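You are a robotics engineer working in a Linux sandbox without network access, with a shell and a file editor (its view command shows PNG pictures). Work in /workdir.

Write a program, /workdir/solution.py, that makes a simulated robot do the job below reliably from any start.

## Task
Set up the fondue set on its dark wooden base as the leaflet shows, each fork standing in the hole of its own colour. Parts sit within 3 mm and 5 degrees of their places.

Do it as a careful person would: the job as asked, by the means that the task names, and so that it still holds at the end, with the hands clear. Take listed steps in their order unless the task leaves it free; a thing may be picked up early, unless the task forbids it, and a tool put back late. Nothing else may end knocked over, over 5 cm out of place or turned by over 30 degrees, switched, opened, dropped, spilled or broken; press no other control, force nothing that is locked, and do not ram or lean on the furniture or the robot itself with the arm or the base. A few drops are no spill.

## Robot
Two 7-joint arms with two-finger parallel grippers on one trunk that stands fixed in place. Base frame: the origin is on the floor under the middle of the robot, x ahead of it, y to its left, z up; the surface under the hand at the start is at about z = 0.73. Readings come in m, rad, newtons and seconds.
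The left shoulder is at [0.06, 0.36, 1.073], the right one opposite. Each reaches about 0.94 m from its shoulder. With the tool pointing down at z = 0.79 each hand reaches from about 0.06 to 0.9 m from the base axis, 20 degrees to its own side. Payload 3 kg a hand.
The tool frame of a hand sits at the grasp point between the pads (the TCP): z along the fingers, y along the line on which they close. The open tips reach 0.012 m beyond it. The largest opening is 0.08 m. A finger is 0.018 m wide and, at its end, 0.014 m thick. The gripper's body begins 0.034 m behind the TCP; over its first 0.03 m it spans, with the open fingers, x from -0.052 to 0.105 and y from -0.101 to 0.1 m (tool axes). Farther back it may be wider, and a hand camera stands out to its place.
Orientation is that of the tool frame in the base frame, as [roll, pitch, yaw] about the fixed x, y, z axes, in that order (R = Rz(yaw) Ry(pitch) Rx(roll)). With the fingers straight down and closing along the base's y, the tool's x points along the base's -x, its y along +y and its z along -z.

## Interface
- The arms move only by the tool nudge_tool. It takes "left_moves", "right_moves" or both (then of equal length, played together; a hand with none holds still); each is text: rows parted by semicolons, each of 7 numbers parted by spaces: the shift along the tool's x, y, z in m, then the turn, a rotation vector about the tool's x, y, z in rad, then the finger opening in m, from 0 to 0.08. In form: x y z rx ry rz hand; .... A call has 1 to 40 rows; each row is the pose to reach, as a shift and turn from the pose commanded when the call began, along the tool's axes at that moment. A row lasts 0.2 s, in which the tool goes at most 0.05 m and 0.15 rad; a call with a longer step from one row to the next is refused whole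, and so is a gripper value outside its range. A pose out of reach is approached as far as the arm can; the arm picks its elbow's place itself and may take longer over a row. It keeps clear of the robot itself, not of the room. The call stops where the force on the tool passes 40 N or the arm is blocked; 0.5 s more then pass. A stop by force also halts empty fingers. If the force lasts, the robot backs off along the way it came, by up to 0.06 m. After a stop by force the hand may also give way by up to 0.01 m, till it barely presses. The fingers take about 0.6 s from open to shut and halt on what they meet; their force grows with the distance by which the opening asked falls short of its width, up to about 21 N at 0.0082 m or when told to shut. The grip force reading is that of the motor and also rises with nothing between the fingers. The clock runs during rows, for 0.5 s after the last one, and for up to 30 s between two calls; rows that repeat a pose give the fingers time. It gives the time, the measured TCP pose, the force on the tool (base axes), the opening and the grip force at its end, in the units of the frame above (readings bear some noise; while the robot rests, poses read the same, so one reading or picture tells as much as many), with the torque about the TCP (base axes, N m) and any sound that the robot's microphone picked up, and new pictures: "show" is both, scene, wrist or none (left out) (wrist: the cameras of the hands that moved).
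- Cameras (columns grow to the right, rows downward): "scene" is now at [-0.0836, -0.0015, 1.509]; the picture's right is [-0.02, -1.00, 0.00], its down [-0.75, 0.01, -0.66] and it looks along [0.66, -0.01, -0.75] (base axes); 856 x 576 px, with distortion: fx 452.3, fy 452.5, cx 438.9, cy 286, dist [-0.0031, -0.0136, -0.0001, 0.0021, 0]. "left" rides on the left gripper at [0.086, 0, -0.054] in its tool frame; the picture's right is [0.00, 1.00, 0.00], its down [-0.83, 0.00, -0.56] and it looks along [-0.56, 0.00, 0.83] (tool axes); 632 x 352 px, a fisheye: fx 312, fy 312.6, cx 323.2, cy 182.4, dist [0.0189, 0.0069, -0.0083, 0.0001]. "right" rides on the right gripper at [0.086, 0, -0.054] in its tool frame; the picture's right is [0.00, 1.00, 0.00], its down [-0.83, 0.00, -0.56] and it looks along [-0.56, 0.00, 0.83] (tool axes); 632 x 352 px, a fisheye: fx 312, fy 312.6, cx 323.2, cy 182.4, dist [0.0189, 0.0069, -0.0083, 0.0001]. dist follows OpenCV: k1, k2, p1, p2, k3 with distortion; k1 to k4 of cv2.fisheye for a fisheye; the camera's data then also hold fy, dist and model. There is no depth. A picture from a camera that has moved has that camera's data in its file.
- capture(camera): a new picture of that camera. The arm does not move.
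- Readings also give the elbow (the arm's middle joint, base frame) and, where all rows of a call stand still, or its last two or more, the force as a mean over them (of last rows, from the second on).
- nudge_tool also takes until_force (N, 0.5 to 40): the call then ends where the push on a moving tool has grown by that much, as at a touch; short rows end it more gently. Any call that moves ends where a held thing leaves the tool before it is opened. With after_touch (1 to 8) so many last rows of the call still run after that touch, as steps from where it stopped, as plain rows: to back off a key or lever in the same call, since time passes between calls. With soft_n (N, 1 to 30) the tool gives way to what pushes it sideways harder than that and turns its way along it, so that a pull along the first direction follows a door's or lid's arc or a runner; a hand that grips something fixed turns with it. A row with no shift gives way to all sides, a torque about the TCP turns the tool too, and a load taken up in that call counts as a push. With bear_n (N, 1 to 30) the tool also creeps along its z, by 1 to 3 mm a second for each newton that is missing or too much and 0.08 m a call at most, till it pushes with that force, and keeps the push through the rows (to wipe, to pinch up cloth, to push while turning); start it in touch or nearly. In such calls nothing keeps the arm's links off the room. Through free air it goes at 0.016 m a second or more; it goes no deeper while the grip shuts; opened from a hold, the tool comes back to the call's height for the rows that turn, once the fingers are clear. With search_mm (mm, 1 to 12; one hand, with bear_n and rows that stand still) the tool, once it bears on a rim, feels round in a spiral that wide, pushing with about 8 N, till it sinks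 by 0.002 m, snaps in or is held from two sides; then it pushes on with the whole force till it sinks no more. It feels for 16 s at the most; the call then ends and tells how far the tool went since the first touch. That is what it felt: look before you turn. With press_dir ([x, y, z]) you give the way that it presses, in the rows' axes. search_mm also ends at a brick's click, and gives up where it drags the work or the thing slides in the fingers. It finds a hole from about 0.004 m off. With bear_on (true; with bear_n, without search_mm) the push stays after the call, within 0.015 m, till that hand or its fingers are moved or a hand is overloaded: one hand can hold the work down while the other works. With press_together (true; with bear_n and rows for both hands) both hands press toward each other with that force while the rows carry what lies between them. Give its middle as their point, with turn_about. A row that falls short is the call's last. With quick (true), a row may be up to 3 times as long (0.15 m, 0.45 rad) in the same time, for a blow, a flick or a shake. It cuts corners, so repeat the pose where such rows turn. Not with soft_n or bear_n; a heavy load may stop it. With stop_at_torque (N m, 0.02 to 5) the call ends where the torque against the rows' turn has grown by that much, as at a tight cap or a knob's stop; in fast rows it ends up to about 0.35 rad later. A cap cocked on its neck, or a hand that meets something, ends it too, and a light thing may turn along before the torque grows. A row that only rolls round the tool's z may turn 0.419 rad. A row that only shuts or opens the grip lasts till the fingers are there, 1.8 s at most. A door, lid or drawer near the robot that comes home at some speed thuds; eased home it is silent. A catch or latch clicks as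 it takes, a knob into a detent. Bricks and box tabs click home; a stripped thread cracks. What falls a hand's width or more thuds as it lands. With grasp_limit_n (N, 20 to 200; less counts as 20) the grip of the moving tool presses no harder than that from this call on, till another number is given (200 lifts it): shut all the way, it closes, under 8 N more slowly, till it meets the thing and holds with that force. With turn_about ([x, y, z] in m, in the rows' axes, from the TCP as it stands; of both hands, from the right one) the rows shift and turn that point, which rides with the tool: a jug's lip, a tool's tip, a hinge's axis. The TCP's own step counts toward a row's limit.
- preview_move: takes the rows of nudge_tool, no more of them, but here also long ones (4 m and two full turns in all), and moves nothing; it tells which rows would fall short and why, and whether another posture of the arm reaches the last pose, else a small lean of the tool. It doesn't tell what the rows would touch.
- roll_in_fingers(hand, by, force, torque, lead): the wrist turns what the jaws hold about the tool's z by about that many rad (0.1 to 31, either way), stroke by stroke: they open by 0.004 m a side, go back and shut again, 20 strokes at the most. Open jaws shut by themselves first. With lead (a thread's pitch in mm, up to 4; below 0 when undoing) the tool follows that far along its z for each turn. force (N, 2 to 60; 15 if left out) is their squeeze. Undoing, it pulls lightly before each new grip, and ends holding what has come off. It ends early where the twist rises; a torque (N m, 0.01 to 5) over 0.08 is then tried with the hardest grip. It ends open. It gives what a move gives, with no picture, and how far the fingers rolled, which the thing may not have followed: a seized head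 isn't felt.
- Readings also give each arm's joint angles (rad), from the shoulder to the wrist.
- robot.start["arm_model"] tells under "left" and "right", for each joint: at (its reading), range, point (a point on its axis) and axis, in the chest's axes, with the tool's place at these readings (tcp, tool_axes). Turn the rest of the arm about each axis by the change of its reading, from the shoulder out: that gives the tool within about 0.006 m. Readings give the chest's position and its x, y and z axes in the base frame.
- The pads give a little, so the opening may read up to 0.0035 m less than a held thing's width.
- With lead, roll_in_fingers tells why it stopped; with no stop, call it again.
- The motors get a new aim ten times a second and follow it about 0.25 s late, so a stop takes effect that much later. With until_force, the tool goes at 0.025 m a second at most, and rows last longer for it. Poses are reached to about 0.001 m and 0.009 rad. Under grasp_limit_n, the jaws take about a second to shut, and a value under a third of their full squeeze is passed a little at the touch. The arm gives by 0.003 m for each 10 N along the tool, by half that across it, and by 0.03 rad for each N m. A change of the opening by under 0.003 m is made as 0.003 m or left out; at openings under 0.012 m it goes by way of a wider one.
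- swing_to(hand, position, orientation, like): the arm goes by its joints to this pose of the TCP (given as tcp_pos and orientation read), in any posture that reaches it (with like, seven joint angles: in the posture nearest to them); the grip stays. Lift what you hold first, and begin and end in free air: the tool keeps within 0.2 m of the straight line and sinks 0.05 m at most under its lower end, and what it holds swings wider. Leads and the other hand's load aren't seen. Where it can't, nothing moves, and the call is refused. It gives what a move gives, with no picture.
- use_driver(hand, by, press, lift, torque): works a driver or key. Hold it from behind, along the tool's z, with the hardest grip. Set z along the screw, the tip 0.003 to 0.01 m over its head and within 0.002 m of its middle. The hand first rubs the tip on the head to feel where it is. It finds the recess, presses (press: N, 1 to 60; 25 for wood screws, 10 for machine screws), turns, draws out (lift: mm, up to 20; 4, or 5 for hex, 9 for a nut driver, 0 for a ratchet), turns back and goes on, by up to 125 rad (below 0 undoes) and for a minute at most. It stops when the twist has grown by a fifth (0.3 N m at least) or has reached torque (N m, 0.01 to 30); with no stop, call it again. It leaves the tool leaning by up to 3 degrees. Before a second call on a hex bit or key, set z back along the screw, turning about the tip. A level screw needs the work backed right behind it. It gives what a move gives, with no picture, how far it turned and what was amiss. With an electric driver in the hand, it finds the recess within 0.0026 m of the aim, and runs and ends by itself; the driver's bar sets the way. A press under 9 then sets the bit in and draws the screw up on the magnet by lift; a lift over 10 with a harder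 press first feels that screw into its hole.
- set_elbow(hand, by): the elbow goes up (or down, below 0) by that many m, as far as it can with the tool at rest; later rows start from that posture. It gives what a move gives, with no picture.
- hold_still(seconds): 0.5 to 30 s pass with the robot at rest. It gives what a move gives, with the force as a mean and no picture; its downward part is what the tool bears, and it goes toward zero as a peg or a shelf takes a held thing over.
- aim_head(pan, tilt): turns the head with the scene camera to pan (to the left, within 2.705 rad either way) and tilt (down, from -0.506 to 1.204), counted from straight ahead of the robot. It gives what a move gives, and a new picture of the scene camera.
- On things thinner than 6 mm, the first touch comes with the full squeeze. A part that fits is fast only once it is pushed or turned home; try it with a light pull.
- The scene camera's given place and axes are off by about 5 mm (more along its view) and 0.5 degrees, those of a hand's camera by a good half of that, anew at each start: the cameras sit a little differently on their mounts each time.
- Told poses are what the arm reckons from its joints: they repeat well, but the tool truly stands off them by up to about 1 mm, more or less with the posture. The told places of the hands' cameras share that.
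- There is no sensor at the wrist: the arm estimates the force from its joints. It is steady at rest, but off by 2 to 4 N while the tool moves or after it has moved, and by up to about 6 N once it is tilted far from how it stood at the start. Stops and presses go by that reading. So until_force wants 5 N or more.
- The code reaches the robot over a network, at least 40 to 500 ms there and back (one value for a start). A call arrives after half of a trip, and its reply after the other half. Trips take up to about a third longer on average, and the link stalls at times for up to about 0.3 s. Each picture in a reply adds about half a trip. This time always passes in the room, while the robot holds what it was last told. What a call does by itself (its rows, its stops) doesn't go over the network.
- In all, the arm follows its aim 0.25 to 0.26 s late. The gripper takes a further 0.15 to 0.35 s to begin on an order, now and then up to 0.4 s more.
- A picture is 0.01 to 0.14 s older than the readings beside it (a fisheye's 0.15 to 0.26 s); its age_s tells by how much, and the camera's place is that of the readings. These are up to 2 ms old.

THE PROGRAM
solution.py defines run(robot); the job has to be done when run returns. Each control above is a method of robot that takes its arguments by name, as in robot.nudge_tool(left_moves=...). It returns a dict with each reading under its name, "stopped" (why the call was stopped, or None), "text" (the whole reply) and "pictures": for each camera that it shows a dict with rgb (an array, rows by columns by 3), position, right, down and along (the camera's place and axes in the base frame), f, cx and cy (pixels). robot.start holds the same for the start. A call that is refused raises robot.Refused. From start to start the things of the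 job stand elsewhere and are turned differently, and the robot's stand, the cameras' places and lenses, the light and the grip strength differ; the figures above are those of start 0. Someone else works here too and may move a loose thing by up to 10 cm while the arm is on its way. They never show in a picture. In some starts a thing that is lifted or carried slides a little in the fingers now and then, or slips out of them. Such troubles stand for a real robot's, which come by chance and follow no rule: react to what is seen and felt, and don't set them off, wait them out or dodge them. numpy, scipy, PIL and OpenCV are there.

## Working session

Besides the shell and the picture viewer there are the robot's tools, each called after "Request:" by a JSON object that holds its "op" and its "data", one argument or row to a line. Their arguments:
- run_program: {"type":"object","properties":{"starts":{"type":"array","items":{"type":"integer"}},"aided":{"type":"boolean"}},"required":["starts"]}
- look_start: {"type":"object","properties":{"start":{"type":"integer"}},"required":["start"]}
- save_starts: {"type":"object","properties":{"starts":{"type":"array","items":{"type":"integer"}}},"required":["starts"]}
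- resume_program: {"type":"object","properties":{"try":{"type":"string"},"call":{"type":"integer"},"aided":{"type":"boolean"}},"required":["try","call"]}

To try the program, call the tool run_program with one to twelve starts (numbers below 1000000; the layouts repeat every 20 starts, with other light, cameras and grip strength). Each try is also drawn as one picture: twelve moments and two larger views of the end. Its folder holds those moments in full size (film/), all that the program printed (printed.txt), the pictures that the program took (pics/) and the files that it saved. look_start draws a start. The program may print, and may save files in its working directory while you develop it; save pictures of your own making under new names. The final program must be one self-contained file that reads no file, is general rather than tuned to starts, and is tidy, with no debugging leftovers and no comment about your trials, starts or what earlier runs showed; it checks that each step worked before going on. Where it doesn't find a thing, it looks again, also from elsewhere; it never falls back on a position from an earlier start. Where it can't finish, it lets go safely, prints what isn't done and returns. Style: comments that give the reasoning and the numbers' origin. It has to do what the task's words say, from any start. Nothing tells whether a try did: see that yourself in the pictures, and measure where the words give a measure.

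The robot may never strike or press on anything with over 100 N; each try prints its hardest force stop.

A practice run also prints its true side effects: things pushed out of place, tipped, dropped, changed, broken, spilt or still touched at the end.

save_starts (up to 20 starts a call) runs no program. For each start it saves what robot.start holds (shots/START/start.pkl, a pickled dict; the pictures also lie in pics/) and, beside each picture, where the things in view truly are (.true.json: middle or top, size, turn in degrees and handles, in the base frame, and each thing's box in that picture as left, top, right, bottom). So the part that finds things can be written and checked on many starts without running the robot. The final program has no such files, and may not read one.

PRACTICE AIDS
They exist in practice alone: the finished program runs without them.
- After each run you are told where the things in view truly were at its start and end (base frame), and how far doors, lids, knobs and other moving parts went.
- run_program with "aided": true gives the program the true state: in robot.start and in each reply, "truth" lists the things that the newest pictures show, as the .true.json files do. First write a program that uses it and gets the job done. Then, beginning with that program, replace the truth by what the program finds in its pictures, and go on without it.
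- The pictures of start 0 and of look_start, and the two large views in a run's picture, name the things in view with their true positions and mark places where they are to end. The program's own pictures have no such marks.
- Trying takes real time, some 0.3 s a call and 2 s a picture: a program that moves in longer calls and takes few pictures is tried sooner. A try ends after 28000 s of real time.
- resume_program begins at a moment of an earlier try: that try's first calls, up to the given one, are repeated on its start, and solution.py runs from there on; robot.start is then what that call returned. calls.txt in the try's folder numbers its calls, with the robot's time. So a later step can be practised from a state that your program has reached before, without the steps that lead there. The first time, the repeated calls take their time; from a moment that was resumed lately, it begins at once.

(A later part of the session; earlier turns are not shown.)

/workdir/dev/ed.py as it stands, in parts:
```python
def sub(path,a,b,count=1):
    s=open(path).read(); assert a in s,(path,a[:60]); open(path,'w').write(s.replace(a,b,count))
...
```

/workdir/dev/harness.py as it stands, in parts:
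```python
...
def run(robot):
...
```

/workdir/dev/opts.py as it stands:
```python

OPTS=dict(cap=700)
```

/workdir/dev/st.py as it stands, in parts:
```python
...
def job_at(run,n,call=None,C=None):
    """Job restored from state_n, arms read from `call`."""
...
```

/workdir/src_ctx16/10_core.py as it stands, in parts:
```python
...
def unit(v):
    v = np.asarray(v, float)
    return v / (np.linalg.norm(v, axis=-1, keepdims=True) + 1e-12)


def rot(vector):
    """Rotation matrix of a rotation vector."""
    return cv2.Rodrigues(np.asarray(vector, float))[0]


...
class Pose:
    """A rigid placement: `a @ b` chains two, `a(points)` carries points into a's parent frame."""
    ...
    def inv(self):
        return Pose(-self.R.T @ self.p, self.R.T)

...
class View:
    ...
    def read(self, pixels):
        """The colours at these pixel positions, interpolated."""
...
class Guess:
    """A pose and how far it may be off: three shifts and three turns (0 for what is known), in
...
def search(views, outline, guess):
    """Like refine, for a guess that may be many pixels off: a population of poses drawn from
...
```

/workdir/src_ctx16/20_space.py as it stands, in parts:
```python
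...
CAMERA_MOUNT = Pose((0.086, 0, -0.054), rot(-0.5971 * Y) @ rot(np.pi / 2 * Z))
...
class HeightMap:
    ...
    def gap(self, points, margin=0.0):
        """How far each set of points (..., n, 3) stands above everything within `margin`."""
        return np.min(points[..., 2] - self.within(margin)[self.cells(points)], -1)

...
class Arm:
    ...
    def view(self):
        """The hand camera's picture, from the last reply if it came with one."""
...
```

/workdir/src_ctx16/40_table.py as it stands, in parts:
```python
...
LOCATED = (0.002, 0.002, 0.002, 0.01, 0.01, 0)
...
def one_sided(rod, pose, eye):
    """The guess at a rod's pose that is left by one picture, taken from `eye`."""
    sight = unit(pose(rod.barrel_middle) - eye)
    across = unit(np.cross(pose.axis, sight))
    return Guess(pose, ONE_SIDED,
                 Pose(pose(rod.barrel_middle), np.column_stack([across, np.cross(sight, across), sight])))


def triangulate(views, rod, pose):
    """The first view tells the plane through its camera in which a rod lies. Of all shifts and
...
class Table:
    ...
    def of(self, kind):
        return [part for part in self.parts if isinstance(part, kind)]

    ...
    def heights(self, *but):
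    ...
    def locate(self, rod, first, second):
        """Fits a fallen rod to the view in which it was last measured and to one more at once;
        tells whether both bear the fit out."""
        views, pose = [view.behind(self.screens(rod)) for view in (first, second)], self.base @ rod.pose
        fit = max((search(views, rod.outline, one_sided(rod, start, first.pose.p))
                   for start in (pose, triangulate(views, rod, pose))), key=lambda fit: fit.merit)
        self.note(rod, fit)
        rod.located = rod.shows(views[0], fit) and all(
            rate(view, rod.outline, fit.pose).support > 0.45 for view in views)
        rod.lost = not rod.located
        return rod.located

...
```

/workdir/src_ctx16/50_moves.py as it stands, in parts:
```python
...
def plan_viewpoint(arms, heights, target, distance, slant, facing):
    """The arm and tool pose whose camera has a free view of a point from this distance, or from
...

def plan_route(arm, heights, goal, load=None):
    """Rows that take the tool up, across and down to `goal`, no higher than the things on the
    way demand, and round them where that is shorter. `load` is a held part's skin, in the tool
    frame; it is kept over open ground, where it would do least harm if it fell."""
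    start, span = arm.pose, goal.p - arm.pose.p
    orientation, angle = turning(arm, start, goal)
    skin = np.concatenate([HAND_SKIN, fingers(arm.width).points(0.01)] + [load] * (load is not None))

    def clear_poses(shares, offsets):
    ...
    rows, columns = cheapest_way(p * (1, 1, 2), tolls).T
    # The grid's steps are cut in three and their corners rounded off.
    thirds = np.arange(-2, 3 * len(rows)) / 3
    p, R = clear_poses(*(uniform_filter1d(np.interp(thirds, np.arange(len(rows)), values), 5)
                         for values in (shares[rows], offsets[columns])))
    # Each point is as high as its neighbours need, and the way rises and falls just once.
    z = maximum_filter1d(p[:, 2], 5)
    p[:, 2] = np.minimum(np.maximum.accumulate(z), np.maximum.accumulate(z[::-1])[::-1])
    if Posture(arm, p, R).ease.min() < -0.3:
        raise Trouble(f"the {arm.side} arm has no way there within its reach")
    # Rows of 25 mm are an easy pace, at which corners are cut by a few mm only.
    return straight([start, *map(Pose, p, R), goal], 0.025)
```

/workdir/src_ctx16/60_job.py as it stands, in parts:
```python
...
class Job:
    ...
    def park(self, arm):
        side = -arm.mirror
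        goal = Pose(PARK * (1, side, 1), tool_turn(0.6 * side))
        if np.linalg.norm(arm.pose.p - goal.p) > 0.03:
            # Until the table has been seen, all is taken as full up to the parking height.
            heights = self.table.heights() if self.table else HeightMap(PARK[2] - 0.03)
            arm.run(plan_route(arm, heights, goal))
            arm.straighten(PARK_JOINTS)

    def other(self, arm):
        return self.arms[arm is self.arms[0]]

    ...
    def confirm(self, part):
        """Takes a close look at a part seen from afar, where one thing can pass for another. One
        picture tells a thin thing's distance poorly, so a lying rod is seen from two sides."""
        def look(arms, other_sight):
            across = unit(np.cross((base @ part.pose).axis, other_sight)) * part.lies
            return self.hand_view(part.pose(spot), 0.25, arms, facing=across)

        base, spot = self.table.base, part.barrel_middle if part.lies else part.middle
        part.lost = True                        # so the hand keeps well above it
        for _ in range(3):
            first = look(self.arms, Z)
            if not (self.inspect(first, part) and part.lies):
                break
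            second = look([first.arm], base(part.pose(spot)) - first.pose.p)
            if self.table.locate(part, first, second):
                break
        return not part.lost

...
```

```bash
cd /workdir && grep -h "LOCATE" runs/02[3-9]*/log.txt runs/03*/log.txt | sed 's/ *fit\[[0-9]*\] //' | cut -c1-200 | awk '{print}' | sed 's/p \[[^]]*\] d \[[^]]*\]//' | head -90; sed -n 1,149p src/40_table.py
```

```text
fork sup 0.69 view 1.00  tilt 90.4 yaw 170.3 LOCATE True first 0.84 dihedral 84 marks 1.00/32 | vs truth [-0.7 -1.5 -1.2] tilt 90.0 yaw -10.0
leg sup 0.09 view 0.97  tilt 88.2 yaw 86.9 LOCATE False first 0.58 dihedral 48 NOSHOW | vs truth [ 7.5 -9.2  1.6] tilt 102.0 yaw 105.0
leg sup 0.15 view 0.97  tilt 88.4 yaw 86.1 LOCATE False first 0.48 dihedral 49 NOSHOW | vs truth [ 3.6 -9.4  1.8] tilt 102.0 yaw 105.0
leg sup 0.36 view 0.83  tilt 96.1 yaw 91.2 LOCATE False first 0.55 dihedral 52 NOSHOW | vs truth [ 4.5 -6.1 -2.7] tilt 102.0 yaw 105.0
leg sup 0.20 view 0.98  tilt 91.2 yaw -93.2 LOCATE False first 0.52 dihedral 48 NOSHOW | vs truth [ 7.1 -9.   1.2] tilt 102.0 yaw 105.0
leg sup 0.91 view 0.50  tilt 76.9 yaw -85.2 LOCATE True first 0.63 dihedral 56 | vs truth [ 3.7 -3.6 -6.7] tilt 102.0 yaw 105.0
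leg sup 0.18 view 0.97  tilt 89.1 yaw 87.1 LOCATE False first 0.48 dihedral 49 NOSHOW | vs truth [-4.8 -8.3  1.3] tilt 103.0 yaw 105.0
leg sup 0.16 view 1.00  tilt 89.1 yaw 87.0 LOCATE False first 0.49 dihedral 50 NOSHOW | vs truth [-7.5 -9.6  3.2] tilt 103.0 yaw 105.0
leg sup 0.15 view 0.83  tilt 94.4 yaw 90.2 LOCATE False first 0.80 dihedral 51 NOSHOW | vs truth [ 7.  -6.4 -2.7] tilt 103.0 yaw 105.0
leg sup 0.18 view 0.24  tilt 102.6 yaw 97.2 LOCATE False first 0.78 dihedral 54 NOSHOW | vs truth [-7.4 -1.9 -9.4] tilt 103.0 yaw 105.0
leg sup 0.69 view 0.47  tilt 101.4 yaw 97.2 LOCATE True first 0.68 dihedral 60 | vs truth [ 1.  -2.1 -5.1] tilt 103.0 yaw 105.0
leg sup 0.64 view 1.00  tilt 90.1 yaw 157.9 LOCATE True first 0.78 dihedral 48 | vs truth [-0.8 -0.2 -1. ] tilt 90.0 yaw -22.0
leg sup 0.68 view 1.00  tilt 89.7 yaw 158.0 LOCATE True first 0.80 dihedral 48 | vs truth [-0.5  0.6 -1.7] tilt 90.0 yaw -22.0
leg sup 0.91 view 1.00  tilt 88.7 yaw 89.7 LOCATE True first 0.80 dihedral 43 | vs truth [-1.2 -1.1 -0.1] tilt 92.0 yaw 89.0
leg sup 0.89 view 1.00  tilt 90.1 yaw 156.1 LOCATE True first 0.82 dihedral 40 | vs truth [-0.6 -0.4 -1.6] tilt 90.0 yaw 156.0
leg sup 0.99 view 1.00  tilt 90.8 yaw 156.1 LOCATE True first 0.90 dihedral 39 | vs truth [-0.6 -0.1 -1.3] tilt 90.0 yaw 156.0
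leg sup 0.91 view 1.00  tilt 90.5 yaw 156.0 LOCATE True first 0.81 dihedral 40 | vs truth [-0.6 -0.3 -1.2] tilt 90.0 yaw 156.0
leg sup 1.00 view 1.00  tilt 90.7 yaw 156.1 LOCATE True first 0.88 dihedral 40 | vs truth [-0.2 -0.4 -1.8] tilt 90.0 yaw 156.0
leg sup 1.00 view 1.00  tilt 90.8 yaw 156.1 LOCATE True first 0.85 dihedral 40 | vs truth [-0.7 -0.3 -1.4] tilt 90.0 yaw 156.0
leg sup 1.00 view 1.00  tilt 91.1 yaw 156.0 LOCATE True first 0.81 dihedral 39 | vs truth [-0.7 -0.3 -0.8] tilt 90.0 yaw 156.0
leg sup 0.76 view 1.00  tilt 72.0 yaw 106.7 LOCATE True first 0.75 dihedral 44 | vs truth [-0.2 -1.2 -0.8] tilt 72.0 yaw 99.0
fork sup 0.71 view 0.81  tilt 87.0 yaw 101.5 LOCATE True first 0.73 dihedral 15 marks 0.82/32 | vs truth [ 0.   3.3 -5.5] tilt 81.0 yaw -114.0
fork sup 0.87 view 0.96  tilt 84.0 yaw 97.8 LOCATE True first 0.76 dihedral 38 marks 0.99/32 | vs truth [ 0.2 -1.1 -1.4] tilt 81.0 yaw -114.0
fork sup 0.89 view 1.00  tilt 89.5 yaw 0.4 LOCATE True first 0.83 dihedral 90 marks 0.97/32 | vs truth [ 1.5 -0.1  0.2] tilt 90.0 yaw 0.0
fork sup 0.73 view 1.00  tilt 89.5 yaw -176.9 LOCATE True first 0.87 dihedral 75 marks 0.66/32 | vs truth [ 0.7 -0.2  1.1] tilt 90.0 yaw -176.0
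fork sup 0.75 view 1.00  tilt 89.2 yaw 179.6 LOCATE True first 0.95 dihedral 45 marks 0.50/32 | vs truth [0.3 0.5 0.5] tilt 90.0 yaw 1.0
fork sup 0.87 view 0.93  tilt 89.5 yaw 179.0 LOCATE True first 0.99 dihedral 45 marks 1.00/29 | vs truth [ 1.  -0.8 -1.2] tilt 90.0 yaw 180.0
fork sup 0.92 view 1.00  tilt 91.2 yaw 53.5 LOCATE True first 0.80 dihedral 39 marks 0.97/32 | vs truth [ 0.3 -0.1 -0.5] tilt 90.0 yaw -125.0
fork sup 0.84 view 1.00  tilt 90.2 yaw 52.1 LOCATE True first 0.73 dihedral 80 marks 1.00/32 | vs truth [ 0.4 -0.   0.3] tilt 90.0 yaw -128.0
leg sup 0.80 view 1.00  tilt 84.4 yaw 111.1 LOCATE True first 0.75 dihedral 50 | vs truth [ 1.3 -0.1  0.1] tilt 84.0 yaw 109.0
fork sup 0.77 view 1.00  tilt 88.8 yaw 34.4 LOCATE True first 0.66 dihedral 47 marks 0.97/32 | vs truth [0.3 1.8 1.8] tilt 90.0 yaw 35.0
leg sup 0.41 view 0.76  tilt 174.3 yaw -150.2 LOCATE False first 0.23 dihedral 82 NOSHOW | vs truth [  7.  232.8  15.2] tilt 0.0 yaw 90.0
leg sup 0.41 view 1.00  tilt 86.4 yaw -84.2 LOCATE False first 0.55 dihedral 47 NOSHOW | vs truth [-162.8  407.   -53. ] tilt 0.0 yaw 90.0
leg sup 0.35 view 1.00  tilt 90.6 yaw -84.5 LOCATE False first 0.46 dihedral 48 NOSHOW | vs truth [-163.1  403.6  -47.2] tilt 0.0 yaw 90.0
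leg sup 0.27 view 1.00  tilt 91.3 yaw 94.9 LOCATE False first 0.58 dihedral 42 NOSHOW | vs truth [-160.8  411.9  -70. ] tilt 0.0 yaw 90.0
leg sup 0.24 view 0.65  tilt 7.0 yaw 101.9 LOCATE False first 0.53 dihedral 72 NOSHOW | vs truth [ 16.  319.5   7.7] tilt 0.0 yaw 90.0
leg sup 0.00 view 1.00  tilt 89.9 yaw -169.2 LOCATE False first 0.76 dihedral 46 NOSHOW | vs truth [ -8.7 547.2 -49. ] tilt 0.0 yaw 90.0
leg sup 0.28 view 1.00  tilt 91.3 yaw 94.9 LOCATE False first 0.55 dihedral 40 NOSHOW | vs truth [-159.2  411.9  -72.3] tilt 0.0 yaw 90.0
leg sup 0.15 view 1.00  tilt 120.4 yaw 149.9 LOCATE False first 0.49 dihedral 82 NOSHOW | vs truth [-130.9  596.9  -26.5] tilt 0.0 yaw 90.0
leg sup 0.00 view 1.00  tilt 90.8 yaw -113.9 LOCATE False first 0.78 dihedral 35 NOSHOW | vs truth [172.4 680.1 -49.7] tilt 0.0 yaw 90.0
leg sup 0.38 view 1.00  tilt 93.7 yaw 95.5 LOCATE False first 0.49 dihedral 50 NOSHOW | vs truth [-162.1  406.1  -53.5] tilt 0.0 yaw 90.0
leg sup 0.01 view 0.86  tilt 90.8 yaw -120.4 LOCATE False first 0.97 dihedral 31 NOSHOW | vs truth [ 92.3 393.7 -43.4] tilt 0.0 yaw 90.0
leg sup 0.18 view 1.00  tilt 64.4 yaw 90.8 LOCATE False first 0.62 dihedral 45 NOSHOW | vs truth [-126.3  614.8  -52.8] tilt 0.0 yaw 90.0
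leg sup 0.11 view 1.00  tilt 34.9 yaw -101.3 LOCATE False first 0.52 dihedral 38 NOSHOW | vs truth [ 49.1 436.6  -3.9] tilt 0.0 yaw 90.0
leg sup 0.24 view 0.99  tilt 85.8 yaw 169.2 LOCATE False first 0.69 dihedral 30 NOSHOW | vs truth [ -7.7  18.3 -29.6] tilt 0.0 yaw 90.0
leg sup 0.29 view 1.00  tilt 91.3 yaw 94.9 LOCATE False first 0.50 dihedral 40 NOSHOW | vs truth [-161.2  411.7  -71.8] tilt 0.0 yaw 90.0
leg sup 0.24 view 0.77  tilt 9.5 yaw 127.9 LOCATE False first 0.46 dihedral 72 NOSHOW | vs truth [ 18.7 319.7   7.5] tilt 0.0 yaw 90.0
leg sup 0.09 view 0.23  tilt 60.5 yaw 72.0 LOCATE False first 0.48 dihedral 46 NOSHOW | vs truth [-104.3  337.7   20.8] tilt 0.0 yaw 90.0
leg sup 0.42 view 1.00  tilt 111.4 yaw 115.2 LOCATE False first 0.88 dihedral 87 NOSHOW | vs truth [401.4 121.9   0.6] tilt 0.0 yaw 90.0
leg sup 0.01 view 1.00  tilt 91.0 yaw 150.4 LOCATE False first 0.80 dihedral 54 NOSHOW | vs truth [ 61.1 331.8 -40. ] tilt 0.0 yaw 90.0
leg sup 0.46 view 1.00  tilt 88.3 yaw 95.3 LOCATE True first 0.58 dihedral 39 | vs truth [-350.8  304.2  -58.2] tilt 0.0 yaw -165.0
leg sup 0.40 view 1.00  tilt 88.8 yaw 95.2 LOCATE False first 0.63 dihedral 39 NOSHOW | vs truth [-351.5  304.3  -59.1] tilt 0.0 yaw -165.0
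leg sup 0.39 view 1.00  tilt 119.1 yaw 136.7 LOCATE False first 0.38 dihedral 87 NOSHOW | vs truth [-133.6  392.1  -23. ] tilt 0.0 yaw -165.0
leg sup 0.80 view 1.00  tilt 0.2 yaw -159.0 LOCATE True first 0.88 dihedral 84 NOSHOW | vs truth [0.8 1.1 1.6] tilt 0.0 yaw 90.0
leg sup 0.29 view 0.80  tilt 126.2 yaw 138.1 LOCATE False first 0.50 dihedral 68 NOSHOW | vs truth [-254.1  287.    22. ] tilt 0.0 yaw 71.0
leg sup 0.28 view 1.00  tilt 91.4 yaw 95.0 LOCATE False first 0.50 dihedral 47 NOSHOW | vs truth [-267.6  361.   -75.7] tilt 0.0 yaw 71.0
leg sup 0.54 view 0.18  tilt 14.7 yaw 105.9 LOCATE False first 0.94 dihedral 60 NOSHOW | vs truth [-81.8 245.3 -60.3] tilt 0.0 yaw -165.0
leg sup 0.26 view 1.00  tilt 108.6 yaw 166.9 LOCATE False first 0.53 dihedral 46 NOSHOW | vs truth [-106.8  135.6   53.4] tilt 0.0 yaw 71.0
leg sup 0.61 view 1.00  tilt 0.6 yaw -134.0 LOCATE True first 0.63 dihedral 58 | vs truth [-0.3 -0.9  1.5] tilt 0.0 yaw 71.0
leg sup 0.38 view 0.51  tilt 125.7 yaw 137.2 LOCATE False first 0.46 dihedral 66 NOSHOW | vs truth [-254.2  277.9   33.1] tilt 0.0 yaw 71.0
leg sup 0.34 view 0.84  tilt 174.5 yaw 104.0 LOCATE False first 0.36 dihedral 76 NOSHOW | vs truth [-94.8 264.4  15.6] tilt 0.0 yaw 71.0
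leg sup 0.42 view 0.81  tilt 6.3 yaw -99.2 LOCATE False first 0.30 dihedral 81 NOSHOW | vs truth [-95.6 183.1   8.8] tilt 0.0 yaw 71.0
leg sup 0.30 view 1.00  tilt 91.4 yaw 94.9 LOCATE False first 0.64 dihedral 49 NOSHOW | vs truth [-264.7  361.5  -74.7] tilt 0.0 yaw 71.0
leg sup 0.17 view 0.86  tilt 90.0 yaw 169.8 LOCATE False first 0.65 dihedral 34 NOSHOW | vs truth [-88.8 213.4 -18.4] tilt 0.0 yaw 71.0
leg sup 0.24 view 1.00  tilt 111.0 yaw 164.8 LOCATE False first 0.50 dihedral 49 NOSHOW | vs truth [-109.2  132.6   54.6] tilt 0.0 yaw 71.0
leg sup 0.43 view 1.00  tilt 105.1 yaw 165.4 LOCATE False first 0.48 dihedral 46 NOSHOW | vs truth [-108.3  135.    53.7] tilt 0.0 yaw 71.0
leg sup 0.22 view 0.69  tilt 129.7 yaw 146.9 LOCATE False first 0.51 dihedral 64 NOSHOW | vs truth [-251.8  286.4   22.5] tilt 0.0 yaw 71.0
leg sup 0.19 view 1.00  tilt 90.4 yaw -130.6 LOCATE False first 0.48 dihedral 4 NOSHOW | vs truth [-334.6  531.8  -57. ] tilt 0.0 yaw -165.0
leg sup 0.42 view 0.63  tilt 174.9 yaw 160.7 LOCATE False first 0.43 dihedral 77 NOSHOW | vs truth [-95.1 268.4  -3.3] tilt 0.0 yaw 71.0
leg sup 0.20 view 0.74  tilt 89.7 yaw -119.4 LOCATE False first 0.45 dihedral 45 NOSHOW | vs truth [ 28.  -11.6 -27.3] tilt 0.0 yaw 71.0
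leg sup 0.85 view 0.61  tilt 179.0 yaw -19.9 LOCATE False first 1.00 dihedral 65 NOSHOW | vs truth [  1.1  -0.7 -10.4] tilt 0.0 yaw -37.0
leg sup 0.34 view 1.00  tilt 104.7 yaw 168.6 LOCATE False first 0.40 dihedral 46 NOSHOW | vs truth [-106.1  132.5   51.9] tilt 0.0 yaw 71.0
leg sup 0.75 view 0.42  tilt 30.7 yaw 108.6 LOCATE True first 0.83 dihedral 18 NOSHOW | vs truth [ 325.8  -40.2 -125.2] tilt 0.0 yaw -37.0
leg sup 0.40 view 0.57  tilt 74.2 yaw -167.5 LOCATE False first 0.61 dihedral 29 NOSHOW | vs truth [-196.2  278.3  -46.3] tilt 0.0 yaw -165.0
leg sup 0.27 view 0.95  tilt 45.1 yaw -163.7 LOCATE False first 0.35 dihedral 36 NOSHOW | vs truth [-36.6 -55.   18.7] tilt 0.0 yaw -37.0
leg sup 0.85 view 0.53  tilt 179.2 yaw -19.3 LOCATE False first 1.00 dihedral 85 NOSHOW | vs truth [  1.5  -1.1 -17.6] tilt 0.0 yaw -37.0
leg sup 0.02 view 1.00  tilt 80.5 yaw 107.6 LOCATE False first 0.48 dihedral 17 NOSHOW | vs truth [231.2  -8.7 -53. ] tilt 0.0 yaw -37.0
leg sup 0.32 view 0.65  tilt 21.2 yaw -114.9 LOCATE False first 0.65 dihedral 79 NOSHOW | vs truth [ 22.5 -97.9 -32.4] tilt 0.0 yaw -37.0
leg sup 0.27 view 1.00  tilt 91.5 yaw 94.9 LOCATE False first 0.53 dihedral 43 NOSHOW | vs truth [-265.8  360.5  -78.1] tilt 0.0 yaw 71.0
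leg sup 0.31 view 0.57  tilt 0.4 yaw 100.4 LOCATE False first 0.48 dihedral 87 NOSHOW | vs truth [-175.2  216.8   -0.8] tilt 0.0 yaw -165.0
leg sup 0.11 view 1.00  tilt 88.9 yaw 97.5 LOCATE False first 0.48 dihedral 15 NOSHOW | vs truth [-308.2  529.1  -56.5] tilt 0.0 yaw -165.0
fork sup 0.81 view 0.98  tilt 80.7 yaw 57.5 LOCATE True first 0.78 dihedral 48 marks 1.00/32 | vs truth [ 0.8 -1.   0.4] tilt 81.0 yaw 28.0
fork sup 0.73 view 1.00  tilt 89.9 yaw 129.6 LOCATE True first 0.80 dihedral 74 marks 0.97/32 | vs truth [-0.2 -0.5  1.5] tilt 90.0 yaw 130.0
fork sup 0.81 view 1.00  tilt 72.2 yaw -122.1 LOCATE True first 0.90 dihedral 72 marks 0.75/32 | vs truth [-0.1 -0.4  1.8] tilt 72.0 yaw -102.0
fork sup 0.78 view 1.00  tilt 72.1 yaw -121.9 LOCATE True first 0.86 dihedral 73 marks 0.66/32 | vs truth [-0.5 -0.2  2.6] tilt 72.0 yaw -102.0
fork sup 0.84 view 1.00  tilt 72.0 yaw -122.5 LOCATE True first 0.82 dihedral 73 marks 1.00/32 | vs truth [-0.3 -0.5  2.2] tilt 72.0 yaw -102.0
fork sup 0.77 view 1.00  tilt 71.9 yaw -122.9 LOCATE True first 0.85 dihedral 74 marks 0.69/32 | vs truth [-0.1 -0.3  2.6] tilt 72.0 yaw -102.0
fork sup 0.85 view 1.00  tilt 72.1 yaw -122.5 LOCATE True first 0.85 dihedral 73 marks 1.00/32 | vs truth [-0.8 -0.1  2. ] tilt 72.0 yaw -102.0
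fork sup 0.76 view 1.00  tilt 72.1 yaw -115.4 LOCATE True first 0.74 dihedral 83 marks 0.61/32 | vs truth [-0.1 -0.4  1.6] tilt 72.0 yaw -102.0
fork sup 0.80 view 1.00  tilt 72.0 yaw -122.0 LOCATE True first 0.95 dihedral 73 marks 0.88/32 | vs truth [ 0.5 -0.8  1.1] tilt 72.0 yaw -102.0


# ---------------------------------------------------------------------------------------------
# Finding things, and what is known of the table
# ---------------------------------------------------------------------------------------------

TABLE_LEVEL = 0.73              # as given; the base's fit then tells it more finely
# How far things may stand from where they are expected, as (three shifts, three turns).
BASE_FROM_AFAR = (0.008, 0.008, 0.008, 0.004, 0.004, 0.015)
BASE_FROM_NEAR = (0.002, 0.002, 0.0015, 0.004, 0.004, 0.006)
BESIDE_BOARD = (0.025, 0.015, 0.004, 0.01, 0.01, 0.03)
IN_SOCKET = (0.003, 0.003, 0.001, 0.02, 0.02, 0.03)
ON_END = (0.008, 0.008, 0.001, 0.01, 0.01, 0)
LYING = (0.005, 0.002, 0.008, 0.03, 0.1, 0)     # x across the rod and level, z along it
LOCATED = (0.002, 0.002, 0.002, 0.01, 0.01, 0)
# What one picture leaves open of a rod's pose, with z along the line of sight and x across the rod.
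ONE_SIDED = (0.0015, 0.003, 0.015, 0.2, 0.02, 0.02)
HELD_UP = (0.003, 0.003, 0.003, 0.025, 0.025, 0)
# A lost part may be anywhere this near to where it was last known, and stand on a block.
DOUBT = Solid([(0.0, 0.07, BLOCK_TOP, BLOCK_TOP)]).points(FINE)


def slopes(view, places):
    """The picture redrawn on a grid of places, as if all that it shows lay in their plane: for
    each colour, the slope of its logarithm, as a complex number."""
    pixels = view.project(places)
    shade = np.log(view.read(pixels) + 25)
    return (cv2.Sobel(shade, -1, 0, 1) + 1j * cv2.Sobel(shade, -1, 1, 0)) * view.frames(pixels)[..., None]


def peaks(scores, count):
    """The cells of the highest peaks that stand at least 2 cm apart."""
    cells = np.argwhere((scores >= cv2.dilate(scores, np.ones((17, 17)))) & (scores > 0))
    return [tuple(cell) for cell in cells[np.argsort(-scores[tuple(cells.T)])[:count]]]


def cell_place(cell, z):
    return np.append(HeightMap.ORIGIN + np.multiply(cell, HeightMap.CELL), z)


def roundness(view, circles, places, axis=Z):
    """For each of a grid of places, how well the picture's edges run round it on these circles
    (radius, height along `axis`)."""
    votes = 0
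    for radius, z in circles:
        slope = slopes(view, places + z * axis)
        # Squaring a slope doubles its angle, so it counts the same whichever side is lighter.
        edges = np.sum(slope ** 2, -1) / (np.sum(np.abs(slope) ** 2, -1) + 0.5)
        offsets = grid(*[(radius + 0.008, HeightMap.CELL)] * 2) @ [1, 1j]
        band = np.exp(-0.5 * ((np.abs(offsets) - radius) / 0.002) ** 2)
        ring = band / band.sum() * np.exp(2j * np.angle(offsets))
        votes += (cv2.filter2D(edges.real.astype(np.float32), -1, ring.real)
                  + cv2.filter2D(edges.imag.astype(np.float32), -1, ring.imag))
    return votes


def bars(view, rod, level, where):
    """The places and directions of the clearest bars of a rod's colour and size at this level,
    among the cells `where`."""
    radius, bottom, top = rod.barrel
    pixels = view.project(HeightMap.places(level))
    likeness = rod.likeness(view.read(pixels)).astype(np.float32)
    offsets = grid(*[((top - bottom) / 2, HeightMap.CELL)] * 2) @ [1, 1j]
    angles, scores = np.radians(np.arange(0, 180, 7.5)), []
    for angle in angles:
        local = offsets * np.exp(-1j * angle)
        strips = [np.exp(-0.5 * ((local.imag - side * (radius + 0.007)) / 0.002) ** 2)
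                  * (np.abs(local.real) < 0.4 * (top - bottom)) for side in (0, 1, -1)]
        middle, left, right = (cv2.filter2D(likeness, -1, strip / strip.sum()) for strip in strips)
        scores.append(middle - np.maximum(left, right))
    scores = np.array(scores) * view.frames(pixels) * where
    return [(cell_place(cell, level), heading(angles[np.argmax(scores[:, cell[0], cell[1]])]))
            for cell in peaks(scores.max(0) - scores.max() / 4, 12)]


def resting(floor, rod, place, way, eye):
    """The poses, lowest first, in which a rod rests on the floor and looks, from `eye`, as if its
    barrel were at `place` and it pointed along `way`; straight up stands for a rod on end. One
    picture tells a thin thing's distance and pitch poorly, so each pitch is slid along the line of
    sight as far as it can go. It rests where the end that stops it changes."""
    radius, bottom, top = rod.barrel
    spine = np.arange(0, rod.height, 0.004)
    radii = np.where((spine >= bottom) & (spine < top), radius, 0.002)
    sight, centre = unit(place - eye), rod.surface.mean(0)
    slides = place + np.arange(-0.25, 0.1, 0.0005)[:, None, None] * sight
    slides = slides[np.logical_and.accumulate(floor.gap(slides) > 0)]
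    across = unit(np.cross(way, sight))
    level = unit(np.cross(across, Z) * (np.cross(across, Z) @ way))
    axes = [Z] if way is Z else [rot(np.radians(pitch) * across) @ level for pitch in np.arange(-75, 76, 2.5)]
    poses, ends = [], []
    for axis in axes:
        underside = np.outer(spine - rod.barrel_middle[2], axis) - np.outer(radii, Z) * np.hypot(*axis[:2])
        R = upright((0, 0, 0), np.arctan2(axis[1], axis[0]) + np.pi / 2).R @ rot(np.arccos(axis[2]) * X)
        for middle in slides[floor.gap(underside + slides) > 0][-1:]:
            poses.append(Pose(middle[0] - R @ rod.barrel_middle, R))
            gaps = floor.gap((underside + middle + 0.0005 * sight)[:, None])
            ends.append(spine[np.argmin(gaps)] > centre[2])
    heights = np.array([pose(centre)[2] for pose in poses])
    picks = {i + int(heights[i + 1] < heights[i]) for i in np.flatnonzero(np.diff(ends))}
    return [poses[i] for rank, i in enumerate(np.argsort(heights)) if i in picks or rank == 0][:3]


def fit_rod(view, rod, pose, sigma):
    """Fits a rod that is in no socket, and so may be turned about its barrel's middle."""
    return search([view], rod.outline, Guess(pose, sigma, pose @ Pose(rod.barrel_middle)))


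def one_sided(rod, pose, eye):
    """The guess at a rod's pose that is left by one picture, taken from `eye`."""
    sight = unit(pose(rod.barrel_middle) - eye)
    across = unit(np.cross(pose.axis, sight))
    return Guess(pose, ONE_SIDED,
                 Pose(pose(rod.barrel_middle), np.column_stack([across, np.cross(sight, across), sight])))


def triangulate(views, rod, pose):
    """The first view tells the plane through its camera in which a rod lies. Of all shifts and
    turns in that plane, this is the one at which every view shows the barrel's colour best."""
    guess = one_sided(rod, pose, views[0].pose.p)
    x = grid((0, 1), (0.015, 0.003), (0.1, 0.004), (1.2, 0.04), (0, 1), (0, 1)).reshape(-1, 6)
    spine = guess.relative(np.linspace(*rod.barrel[1:], 12)[:, None] * Z)
    points = guess.frame(carried(spine, x[:, :3], Rotation.from_rotvec(x[:, 3:]).as_matrix()))
    scores = sum(rod.likeness(view.read(view.project(points))).mean(-1) for view in views)
    return guess.at(x[np.argmax(scores)])


def base_guesses(view):
    """Poses at which six round marks lie like the base's paint rings."""
    level = TABLE_LEVEL + BOARD_THICKNESS
    marks = roundness(view, [(PAINT_RADIUS, BLOCK_TOP), (FORK_HOLE_RADIUS, BLOCK_TOP)],
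                      HeightMap.places(level))
    marks = cv2.dilate(marks, np.ones((3, 3)))
    yaws, scores = np.radians(np.arange(0, 180, 2)), []
    for yaw in yaws:
        steps = np.round(FORK_HOLES @ rot(yaw * Z).T / HeightMap.CELL).astype(int)[:, :2]
        scores.append(sum(np.roll(marks, -step, (0, 1)) for step in steps))
    scores = np.array(scores)
    return [upright(cell_place(cell, level), yaws[np.argmax(scores[:, cell[0], cell[1]])] + end)
            for cell in peaks(scores.max(0), 3) for end in (0, np.pi)]


def find_base(view):
    """The best fit of base and board anywhere in a picture from afar."""
    return max((search([view], base_outline, Guess(pose, [0.006, 0.006, 0.006, 0, 0, 0.02]))
                for pose in base_guesses(view)), key=lambda fit: fit.support)


def find_leaflet(view, base):
    """The leaflet stands along the side of the board that bears the racks, facing it."""
```

```bash
cd /workdir && cat > /tmp/t2.py <<'E'
exec(open('/workdir/dev/st.py').read())
s,C=job_at('036_start415',219,219)
T=s.table; rod=[p for p in T.of(Fork) if p.fallen][0]; rng=np.random.default_rng(0)
H0=T.heights(rod); res=[]
while len(res)<40:
    p=np.array([rng.uniform(.5,.85),rng.uniform(-.3,.45),.745]); yaw=rng.uniform(0,6.28)
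    if not res: p,yaw=np.array([.588,.16,.745]),np.pi/2*1.03
    pose=Pose(p,rot((yaw-np.pi/2)*Z)@rot(np.pi/2*Y))
    if H0.gap(pose(np.linspace(0,.19,20)[:,None]*Z))<0: continue
    rod.pose=T.base.inv()@pose; rod.lost=True; H=T.heights(); spot=pose(rod.barrel_middle); out=[]
    near=min(s.arms,key=lambda a:np.linalg.norm(spot-a.shoulder))
    for arms in (s.arms,[near],[s.other(near)]):
        try:
            a,t=plan_viewpoint(arms,H,spot,.25,.6,unit(np.cross(pose.axis,Z))); c1=t(CAMERA_MOUNT.p); keep=a.pose; a.pose=t
            a2,t2=plan_viewpoint([a],H,spot,.25,.6,unit(np.cross(pose.axis,spot-c1))); a.pose=keep; c2=t2(CAMERA_MOUNT.p)
            n=[unit(np.cross(pose.axis,c-spot)) for c in (c1,c2)]; out.append(np.degrees(np.arccos(abs(n[0]@n[1]))))
        except Trouble: out.append(-1)
    res.append(out); print(p.round(2),round(np.degrees(yaw)),np.round(out))
res=np.array(res); print((res<20).sum(0))
E
python3 /tmp/t2.py | tail -42
```

```text
Still running in the background as job /tmp/bash_jobs.1000/bf5e68b68eb1 (pid 11066).
```

```bash
cd /workdir && top -bn1 | head -12; cat /tmp/bash_jobs.1000/bf5e68b68eb1/stdout
```

```text
top - 17:41:46 up 16:13,  0 users,  load average: 1.00, 0.90, 0.91
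Tasks: 83 total, 2 running, 81 sleep, 0 d-sleep, 0 stopped, 0 zombie
%Cpu(s): 50.0 us,  0.0 sy,  0.0 ni, 47.6 id,  0.0 wa,  0.0 hi,  0.0 si,  2.4 st 
MiB Mem :   3984.7 total,   3520.4 free,    505.9 used,    164.9 buff/cache     
MiB Swap:      0.0 total,      0.0 free,      0.0 used.   3478.8 avail Mem 

  PID USER      PR  NI    VIRT    RES    SHR S  %CPU  %MEM     TIME+ COMMAND
11069 agent     20   0  634856 230796  56752 R  99.2   5.7   9:56.41 python3.13
    1 root      10 -10   67252  14788   9996 S   9.9   0.4   3:41.11 process_a+
    2 root      20   0       0      0      0 S   0.0   0.0   0:00.02 kthreadd
    3 root      20   0       0      0      0 S   0.0   0.0   0:00.00 pool_work+
    4 root       0 -20       0      0      0 I   0.0   0.0   0:00.00 kworker/R+
```

```bash
cd /workdir && kill -- -$(cat /tmp/bash_jobs.1000/bf5e68b68eb1/pid); sed -i 's/if H0.gap(pose(np.linspace(0,.19,20)\[:,None\]\*Z))<0: continue/if res and H0.gap(pose(np.linspace(0,.19,20)[:,None]*Z))<0: continue/; s/    if not res: p,yaw=.*/    if not res: p,yaw=np.array([.588,.16,.746]),np.radians(3.3)/' /tmp/t2.py && timeout 400 python3 /tmp/t2.py | tail -42
```

```text
[0.59 0.16 0.75] 3 [46. 83. 46.]
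[0.51 0.31 0.74] 328 [38. 47. 38.]
[0.71 0.25 0.74] 196 [15. 63. 15.]
[0.83 0.31 0.74] 1 [29. 29.  0.]
[ 0.8  -0.27  0.74] 263 [48. 48. 15.]
[0.6  0.02 0.74] 10 [26. 26. 75.]
[0.54 0.2  0.74] 233 [53. 53. 23.]
[0.84 0.21 0.74] 234 [66. 66.  0.]
[0.67 0.37 0.74] 336 [63.  0. 63.]
[0.63 0.13 0.74] 116 [43. 43. 58.]
[0.53 0.32 0.74] 283 [84. 84. 62.]
[0.57 0.41 0.74] 131 [77. 77. 79.]
[0.54 0.17 0.74] 334 [68. 66. 68.]
[0.65 0.42 0.74] 180 [72. 72.  0.]
[0.82 0.43 0.74] 5 [27. 27.  0.]
[0.8  0.44 0.74] 344 [23. 23. 28.]
[0.55 0.43 0.74] 320 [51. 51. 65.]
[0.78 0.39 0.74] 96 [84. 84.  0.]
[0.51 0.25 0.74] 221 [46. 46. 28.]
[0.51 0.24 0.74] 6 [32. 84. 32.]
[0.62 0.02 0.74] 348 [42. 42. 39.]
[0.78 0.12 0.74] 104 [34. 34. 46.]
[0.64 0.31 0.74] 225 [39. 39.  0.]
[0.71 0.34 0.74] 52 [80. 80. 12.]
[0.64 0.38 0.74] 15 [16. 88. 16.]
[ 0.83 -0.2   0.74] 311 [53. 53.  0.]
[0.67 0.43 0.74] 279 [79. 79. 12.]
[ 0.85 -0.06  0.74] 66 [15. 15. 12.]
[0.81 0.31 0.74] 240 [39. 39.  0.]
[0.84 0.39 0.74] 269 [86. 86. 14.]
[0.73 0.24 0.74] 60 [86. 86. 18.]
[0.64 0.38 0.74] 202 [68. 68. 29.]
[ 0.68 -0.23  0.74] 353 [61. 61. 19.]
[ 0.7  -0.3   0.74] 278 [79. 79.  0.]
[0.84 0.14 0.74] 115 [32. 32.  0.]
[0.53 0.07 0.74] 268 [47. 47. 41.]
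[ 0.56 -0.01  0.74] 23 [50. 50. 66.]
[0.77 0.39 0.74] 46 [84. 84.  0.]
[0.56 0.42 0.74] 288 [72. 72. 35.]
[0.67 0.31 0.74] 217 [51. 51.  0.]
[ 3  2 21]
```

```bash
cd /workdir && cat dev/ed.py && cat > /tmp/e.py <<'E'
exec(open('/workdir/dev/ed.py').read())
sub(T,'''        fit = max((search(views, rod.outline, one_sided(rod, start, first.pose.p))
                   for start in (pose, triangulate(views, rod, pose))), key=lambda fit: fit.merit)
''','''        guesses = [one_sided(rod, start, first.pose.p) for start in (pose, triangulate(views, rod, pose))]
        # From within 15 degrees of one plane with it, two views tell no more of its distance than
        # one does; that was taken from how it can rest.
        planes = unit([np.cross(pose.axis, view.pose.p - pose.p) for view in views])
        if abs(planes[0] @ planes[1]) > np.cos(np.radians(15)):
            guesses = [Guess(pose, LOCATED, guesses[0].frame)]
        fit = max((search(views, rod.outline, guess) for guess in guesses), key=lambda fit: fit.merit)
''')
sub(J,'''        for _ in range(3):
            first = look(self.arms, Z)
''','''        # The nearer arm has the more room to get round it.
        nearer = min(self.arms, key=lambda arm: np.linalg.norm(base(part.pose(spot)) - arm.shoulder))
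        for _ in range(3):
            first = look([nearer] if part.lies else self.arms, Z)
''')
E
python3 /tmp/e.py; grep -n "class Guess" -A28 src/10_core.py; sed -n 1,200p dev/harness.py | grep -n "plan_route\|def park\|locate\|LOCATE" 
```

```text
def sub(path,a,b,count=1):
    s=open(path).read(); assert a in s,(path,a[:60]); open(path,'w').write(s.replace(a,b,count))
def cut(path,a,b,new):
    s=open(path).read(); i=s.index(a); j=s.index(b,i) if b else len(s); open(path,'w').write(s[:i]+new+s[j:])
C,S,K,T,M,J=['/workdir/src/%s.py'%n for n in ('10_core','20_space','30_kit','40_table','50_moves','60_job')]
404:class Guess:
405-    """A pose and how far it may be off: three shifts and three turns (0 for what is known), in
406-    the axes and about the origin of `frame`, which is the pose itself if left out."""
407-
408-    def __init__(self, pose, sigma, frame=None):
409-        self.frame = frame or pose
410-        self.relative = self.frame.inv() @ pose
411-        self.sigma = np.asarray(sigma, float)
412-        self.free = np.flatnonzero(self.sigma)
413-
414-    def at(self, x):
415-        return self.frame.stepped(x) @ self.relative
416-
417-    def oddness(self, x):
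418-        return np.sum((x[..., self.free] / self.sigma[self.free]) ** 2, -1)
419-
420-
421-def refine(views, outline, guess, x=None, reaches=(4, 2.5, 2, 1.5)):
422-    """Moves a model from guess.at(x) until its edges lie on those of the pictures.
423-
424-    outline(eye) gives the model's edges in its own frame for a camera at `eye` in that frame.
425-    """
426-    x = np.zeros(6) if x is None else x.copy()
427-    free, sigma = guess.free, guess.sigma[guess.free]
428-    for reach in reaches:
429-        pose, matches, weights, shares = guess.at(x), [], [], []
430-        for view in views:
431-            edges, normals, share = edges_in_sight(view, outline, pose)
432-            found, weight = match_edges(view, view.project(pose(edges.points)), normals,
81:_loc=Table.locate
87:    _log(rate(v,rod.outline,p),v,rod,Guess(p,np.ones(6)),' LOCATE %s first %.2f dihedral %.0f'%(ok,rate(a.behind(s.screens(rod)),rod.outline,p).support,np.degrees(np.arccos(abs(n[0]@n[1])))))
89:Table.locate=_lo
```

```bash
cd /workdir && cat > /tmp/e.py <<'E'
exec(open('/workdir/dev/ed.py').read())
sub(T,"guesses = [Guess(pose, LOCATED, guesses[0].frame)]","guesses = [Guess(pose, LOCATED, pose @ Pose(rod.barrel_middle))]")
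sub(M,'''def plan_route(arm, heights, goal, load=None):''','''def plan_route(arm, heights, goal, load=None, least_ease=-0.3):''')
sub(M,"ease.min() < -0.3:","ease.min() < least_ease:")
sub(J,'''            arm.run(plan_route(arm, heights, goal))
''','''            # The arm's limits are reckoned with a margin, which this way out may use up.
            arm.run(plan_route(arm, heights, goal, least_ease=-np.inf))
''')
E
python3 /tmp/e.py; printf "\nOPTS=dict(cap=700,state='/workdir/runs/036_start415/state_224.pkl')\n" > dev/opts.py; dev/build.sh; cat dev/build.sh; cat dev/harness.py | sed -n 90,175p
```

```text
2756 solution.py
#!/bin/bash
# build.sh [final] : concatenates src (+ harness unless final) into solution.py
cd /workdir; cat src/*.py > solution.py; [ "$1" = final ] || cat dev/opts.py dev/harness.py >> solution.py
python -m py_compile solution.py && wc -l solution.py
_wo=Table.way_out
def _w0(s,*a): r=_wo(s,*a); print('   way_out',_mm(r)); return r
Table.way_out=_w0
_ff=fit_rod
def fit_rod(view,part,pose,sg):
    old,_Q[0]=_Q[0],[]
    try: fit=_ff(view,part,pose,sg)
    finally: _Q[0]=old
    if old is None: _log(fit,view,part,Guess(pose,np.ones(6)),' loose')
    return fit
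# ---- practice drops: OPTS['drop'] maps a part's name to the shares of its carries at which the fingers open
_COUNT={}
_follow=Arm.follow
_insert=Job.insert
_DROP=[None]
def _ins(s,arm,part,target):
    q=OPTS.get('drop',{}).get(part.name,[]); n=_COUNT.get(part.name,0)
    if not part.fallen and not getattr(part,'tried_drop',0):
        part.tried_drop=1
        _COUNT[part.name]=n+1
        if n<len(q) and q[n] is not None: _DROP[0]=q[n]
    _insert(s,arm,part,target)
def _fo(arm,route):
    if _DROP[0] is None or arm.opening: return _follow(arm,route)
    share,_DROP[0]=_DROP[0],None; k=max(int(share*len(route)),1); arm.run(route[:k]); w=arm.width
    arm.opening=min(w+.014,.08); arm.run(straight([arm.pose,route[min(k+1,len(route)-1)]],.012)+[route[min(k+1,len(route)-1)]]*2); arm.set_opening(0.0)
    print('PRACTICE DROP'); raise Trouble('practice drop')
Job.insert=_ins; Arm.follow=_fo
_lay=Job.lay_out_steps
def _l(s):
    _lay(s)
    if OPTS.get('only'): s.steps=[p for i,p in enumerate(s.steps) if i in OPTS['only']]
Job.lay_out_steps=_l
def _pz(p): return None if p is None else (p.p,p.R)
def _zp(p): return None if p is None else Pose(*p)
_carry=Job.carry
def _ca(s,part):
    T=s.table; ix=T.parts.index
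    pickle.dump(dict(base=_pz(T.base),leaflet=_pz(T.leaflet),clutter=T.clutter,head=_pz(s.head_error),casts=[s.head_cast]+[a.cast for a in s.arms],arms=[(_pz(a.mount_error),a.opening) for a in s.arms],steps=[ix(p) for p in s.steps],
        parts=[dict(kind=type(p).__name__,pose=_pz(p.pose),seat=_pz(p.seat),home=_pz(p.home),drop=_pz(p.dropped_at),tint=getattr(p,'tint',None),allowed=p.allowed,lost=p.lost,fallen=p.fallen,askew=p.askew,rests=[ix(q) for q in p.rests_on]) for p in T.parts]),open('state_%03d.pkl'%_P.n,'wb'))
    _carry(s,part)
Job.carry=_ca
def _restore(s,path):
    d=pickle.load(open(path,'rb')); T=s.table=Table(_zp(d['base']),Pose()); T.leaflet=_zp(d['leaflet']); T.clutter=d['clutter']; s.head_error=_zp(d['head'])
    s.head_cast,s.arms[0].cast,s.arms[1].cast=d.get('casts',np.ones((3,3)))
    for a,(m,o) in zip(s.arms,d['arms']): a.mount_error=_zp(m); a.opening=o
    T.parts=[globals()[q['kind']](_zp(q['pose'])) for q in d['parts']]
    for p,q in zip(T.parts,d['parts']): p.seat=_zp(q['seat']); p.home=_zp(q.get('home') or pickle.load(open(sorted(glob.glob(os.path.dirname(path)+'/state_*'))[0],'rb'))['parts'][T.parts.index(p)]['pose']); p.dropped_at=_zp(q.get('drop',q['pose'] if q['lost'] else None)); p.tint=q['tint']; p.allowed=q['allowed']; p.lost=q['lost']; p.fallen=q['fallen']; p.askew=q.get('askew',False); p.rests_on=[T.parts[i] for i in q['rests']]
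    s.steps=[T.parts[i] for i in d['steps']]
if OPTS.get('state'):
    def _w(s):
        _restore(s,OPTS['state'])
        if not OPTS.get('goon'): return s.assemble(s.steps[:OPTS.get('upto',14)])
        for p in s.steps[:OPTS.get('upto',14)]:
            try: s.assemble([p])
            except Trouble as t:
                print('GAVE UP',t)
                if not OPTS.get('goon'): return
    Job.work=_w
elif OPTS.get('goon'):
    _asm=Job.assemble
    def _a(s,steps):
        if steps is not s.steps: return _asm(s,steps)
        left=list(steps)
        while True:
            try: return _asm(s,left)
            except Trouble as t: print('GAVE UP',t); left.remove(next(p for p in left if p.misfit>p.allowed))
    Job.assemble=_a
elif OPTS.get('only'):
    def _w(s):
        s.survey(); s.lay_out_steps(); s.assemble(s.steps)
    Job.work=_w
def _trace(name):
    f=getattr(Job,name)
    def g(s,*a,**k):
        print('%s %s'%(name.upper(),' '.join(x.name for x in a if isinstance(x,Part))),flush=True); r=f(s,*a,**k)
        if name in('carry',):
            p=[x for x in a if isinstance(x,Part)][0]
            if p.pose is not None and p.seat is not None: o=p.seat.inv()@p.pose; print('   => %s off %s tilt %.1f yaw %.1f misfit %s'%(p.name,_mm(o(p.middle)-p.middle),np.degrees(o.tilt),np.degrees(o.yaw),round(p.misfit,2)))
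        return r
    setattr(Job,name,g)
for _n in('survey','seek','assign_forks','hand_over','insert','carry','review','stand','take_apart','draw_out','confirm','check_board'):
    if hasattr(Job,_n): _trace(_n)
_init=Job.__init__
def _i(s,r):
    global _J; _J=s; _init(s,r)
```

Request:
{"op": "resume_program", "data": {
  "try": "036_start415",
  "call": 224,
  "aided": true
}}

```text
start 415: the program ran to its end; ended at 884 s after 29 calls; force stops 0; side effects: none; picture: runs/037_start415/film.png
truly, at the start (base frame, m): burner cup middle [0.481, 0.031, 0.752], turned -64.0 degrees; burner crown middle [0.594, 0.059, 0.751], turned -144.0 degrees; stand leg middle [0.565, -0.1, 0.786], turned 90.0 degrees; stand leg middle [0.565, -0.145, 0.786], turned 90.0 degrees; stand leg middle [0.565, -0.19, 0.786], turned 90.0 degrees; pot ring middle [0.745, -0.38, 0.751], turned 90.0 degrees; cheese pot middle [0.828, 0.233, 0.778], turned -165.0 degrees; splash collar middle [0.587, -0.3, 0.751], turned 90.0 degrees; fondue fork middle [0.575, 0.303, 0.836], turned 90.0 degrees; fondue fork middle [0.575, 0.177, 0.836], turned 90.0 degrees; fondue fork middle [0.575, 0.345, 0.836], turned 90.0 degrees; fondue fork middle [0.575, 0.135, 0.836], turned 90.0 degrees; fondue fork middle [0.575, 0.261, 0.836], turned 90.0 degrees; fondue fork middle [0.575, 0.219, 0.836], turned 90.0 degrees; fondue leaflet middle [0.4, -0.25, 0.863], turned 90.0 degrees; fondue parts board middle [0.665, -0.05, 0.749], turned 90.0 degrees
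truly, at the end (base frame, m): burner cup middle [0.726, -0.05, 0.767], turned -130.0 degrees; burner crown middle [0.726, -0.05, 0.79], turned -180.0 degrees; stand leg middle [0.757, 0.002, 0.794], turned -157.0 degrees; stand leg middle [0.756, -0.101, 0.794], turned 141.0 degrees; stand leg middle [0.668, -0.05, 0.794], turned 90.0 degrees; pot ring middle [0.726, -0.049, 0.833], turned -150.0 degrees; cheese pot middle [0.726, -0.05, 0.871], turned -90.0 degrees; splash collar middle [0.726, -0.05, 0.915], turned 98.0 degrees; fondue fork middle [0.777, -0.177, 0.846], turned -90.0 degrees; fondue fork middle [0.727, -0.177, 0.846], turned 90.0 degrees; fondue fork middle [0.677, -0.177, 0.846], turned -90.0 degrees; fondue fork middle [0.777, 0.077, 0.846], turned 90.0 degrees; fondue fork middle [0.727, 0.078, 0.846], turned 90.0 degrees; fondue fork middle [0.677, 0.077, 0.846], turned 91.0 degrees; teal t-shirt middle [0.468, 0.628, 0.752], its own corners (two of the hem, then the upper outer ends) [[0.426, 0.648, 0.731], [0.461, 0.614, 0.752], [0.384, 0.695, 0.733], [0.436, 0.554, 0.731]], the middle of its top edge [0.567, 0.706, 0.734], 24% lying open
 TROUBLES #0 the left arm has no way there within its reach misfits cu0.6 cr0.5 le0.2 le0.2 le0.1 ri0.2 po0.2 co0.2 fo0.4 fo0.2 fo0.1 fo0.1 fo0.3 fo0.3 []
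```

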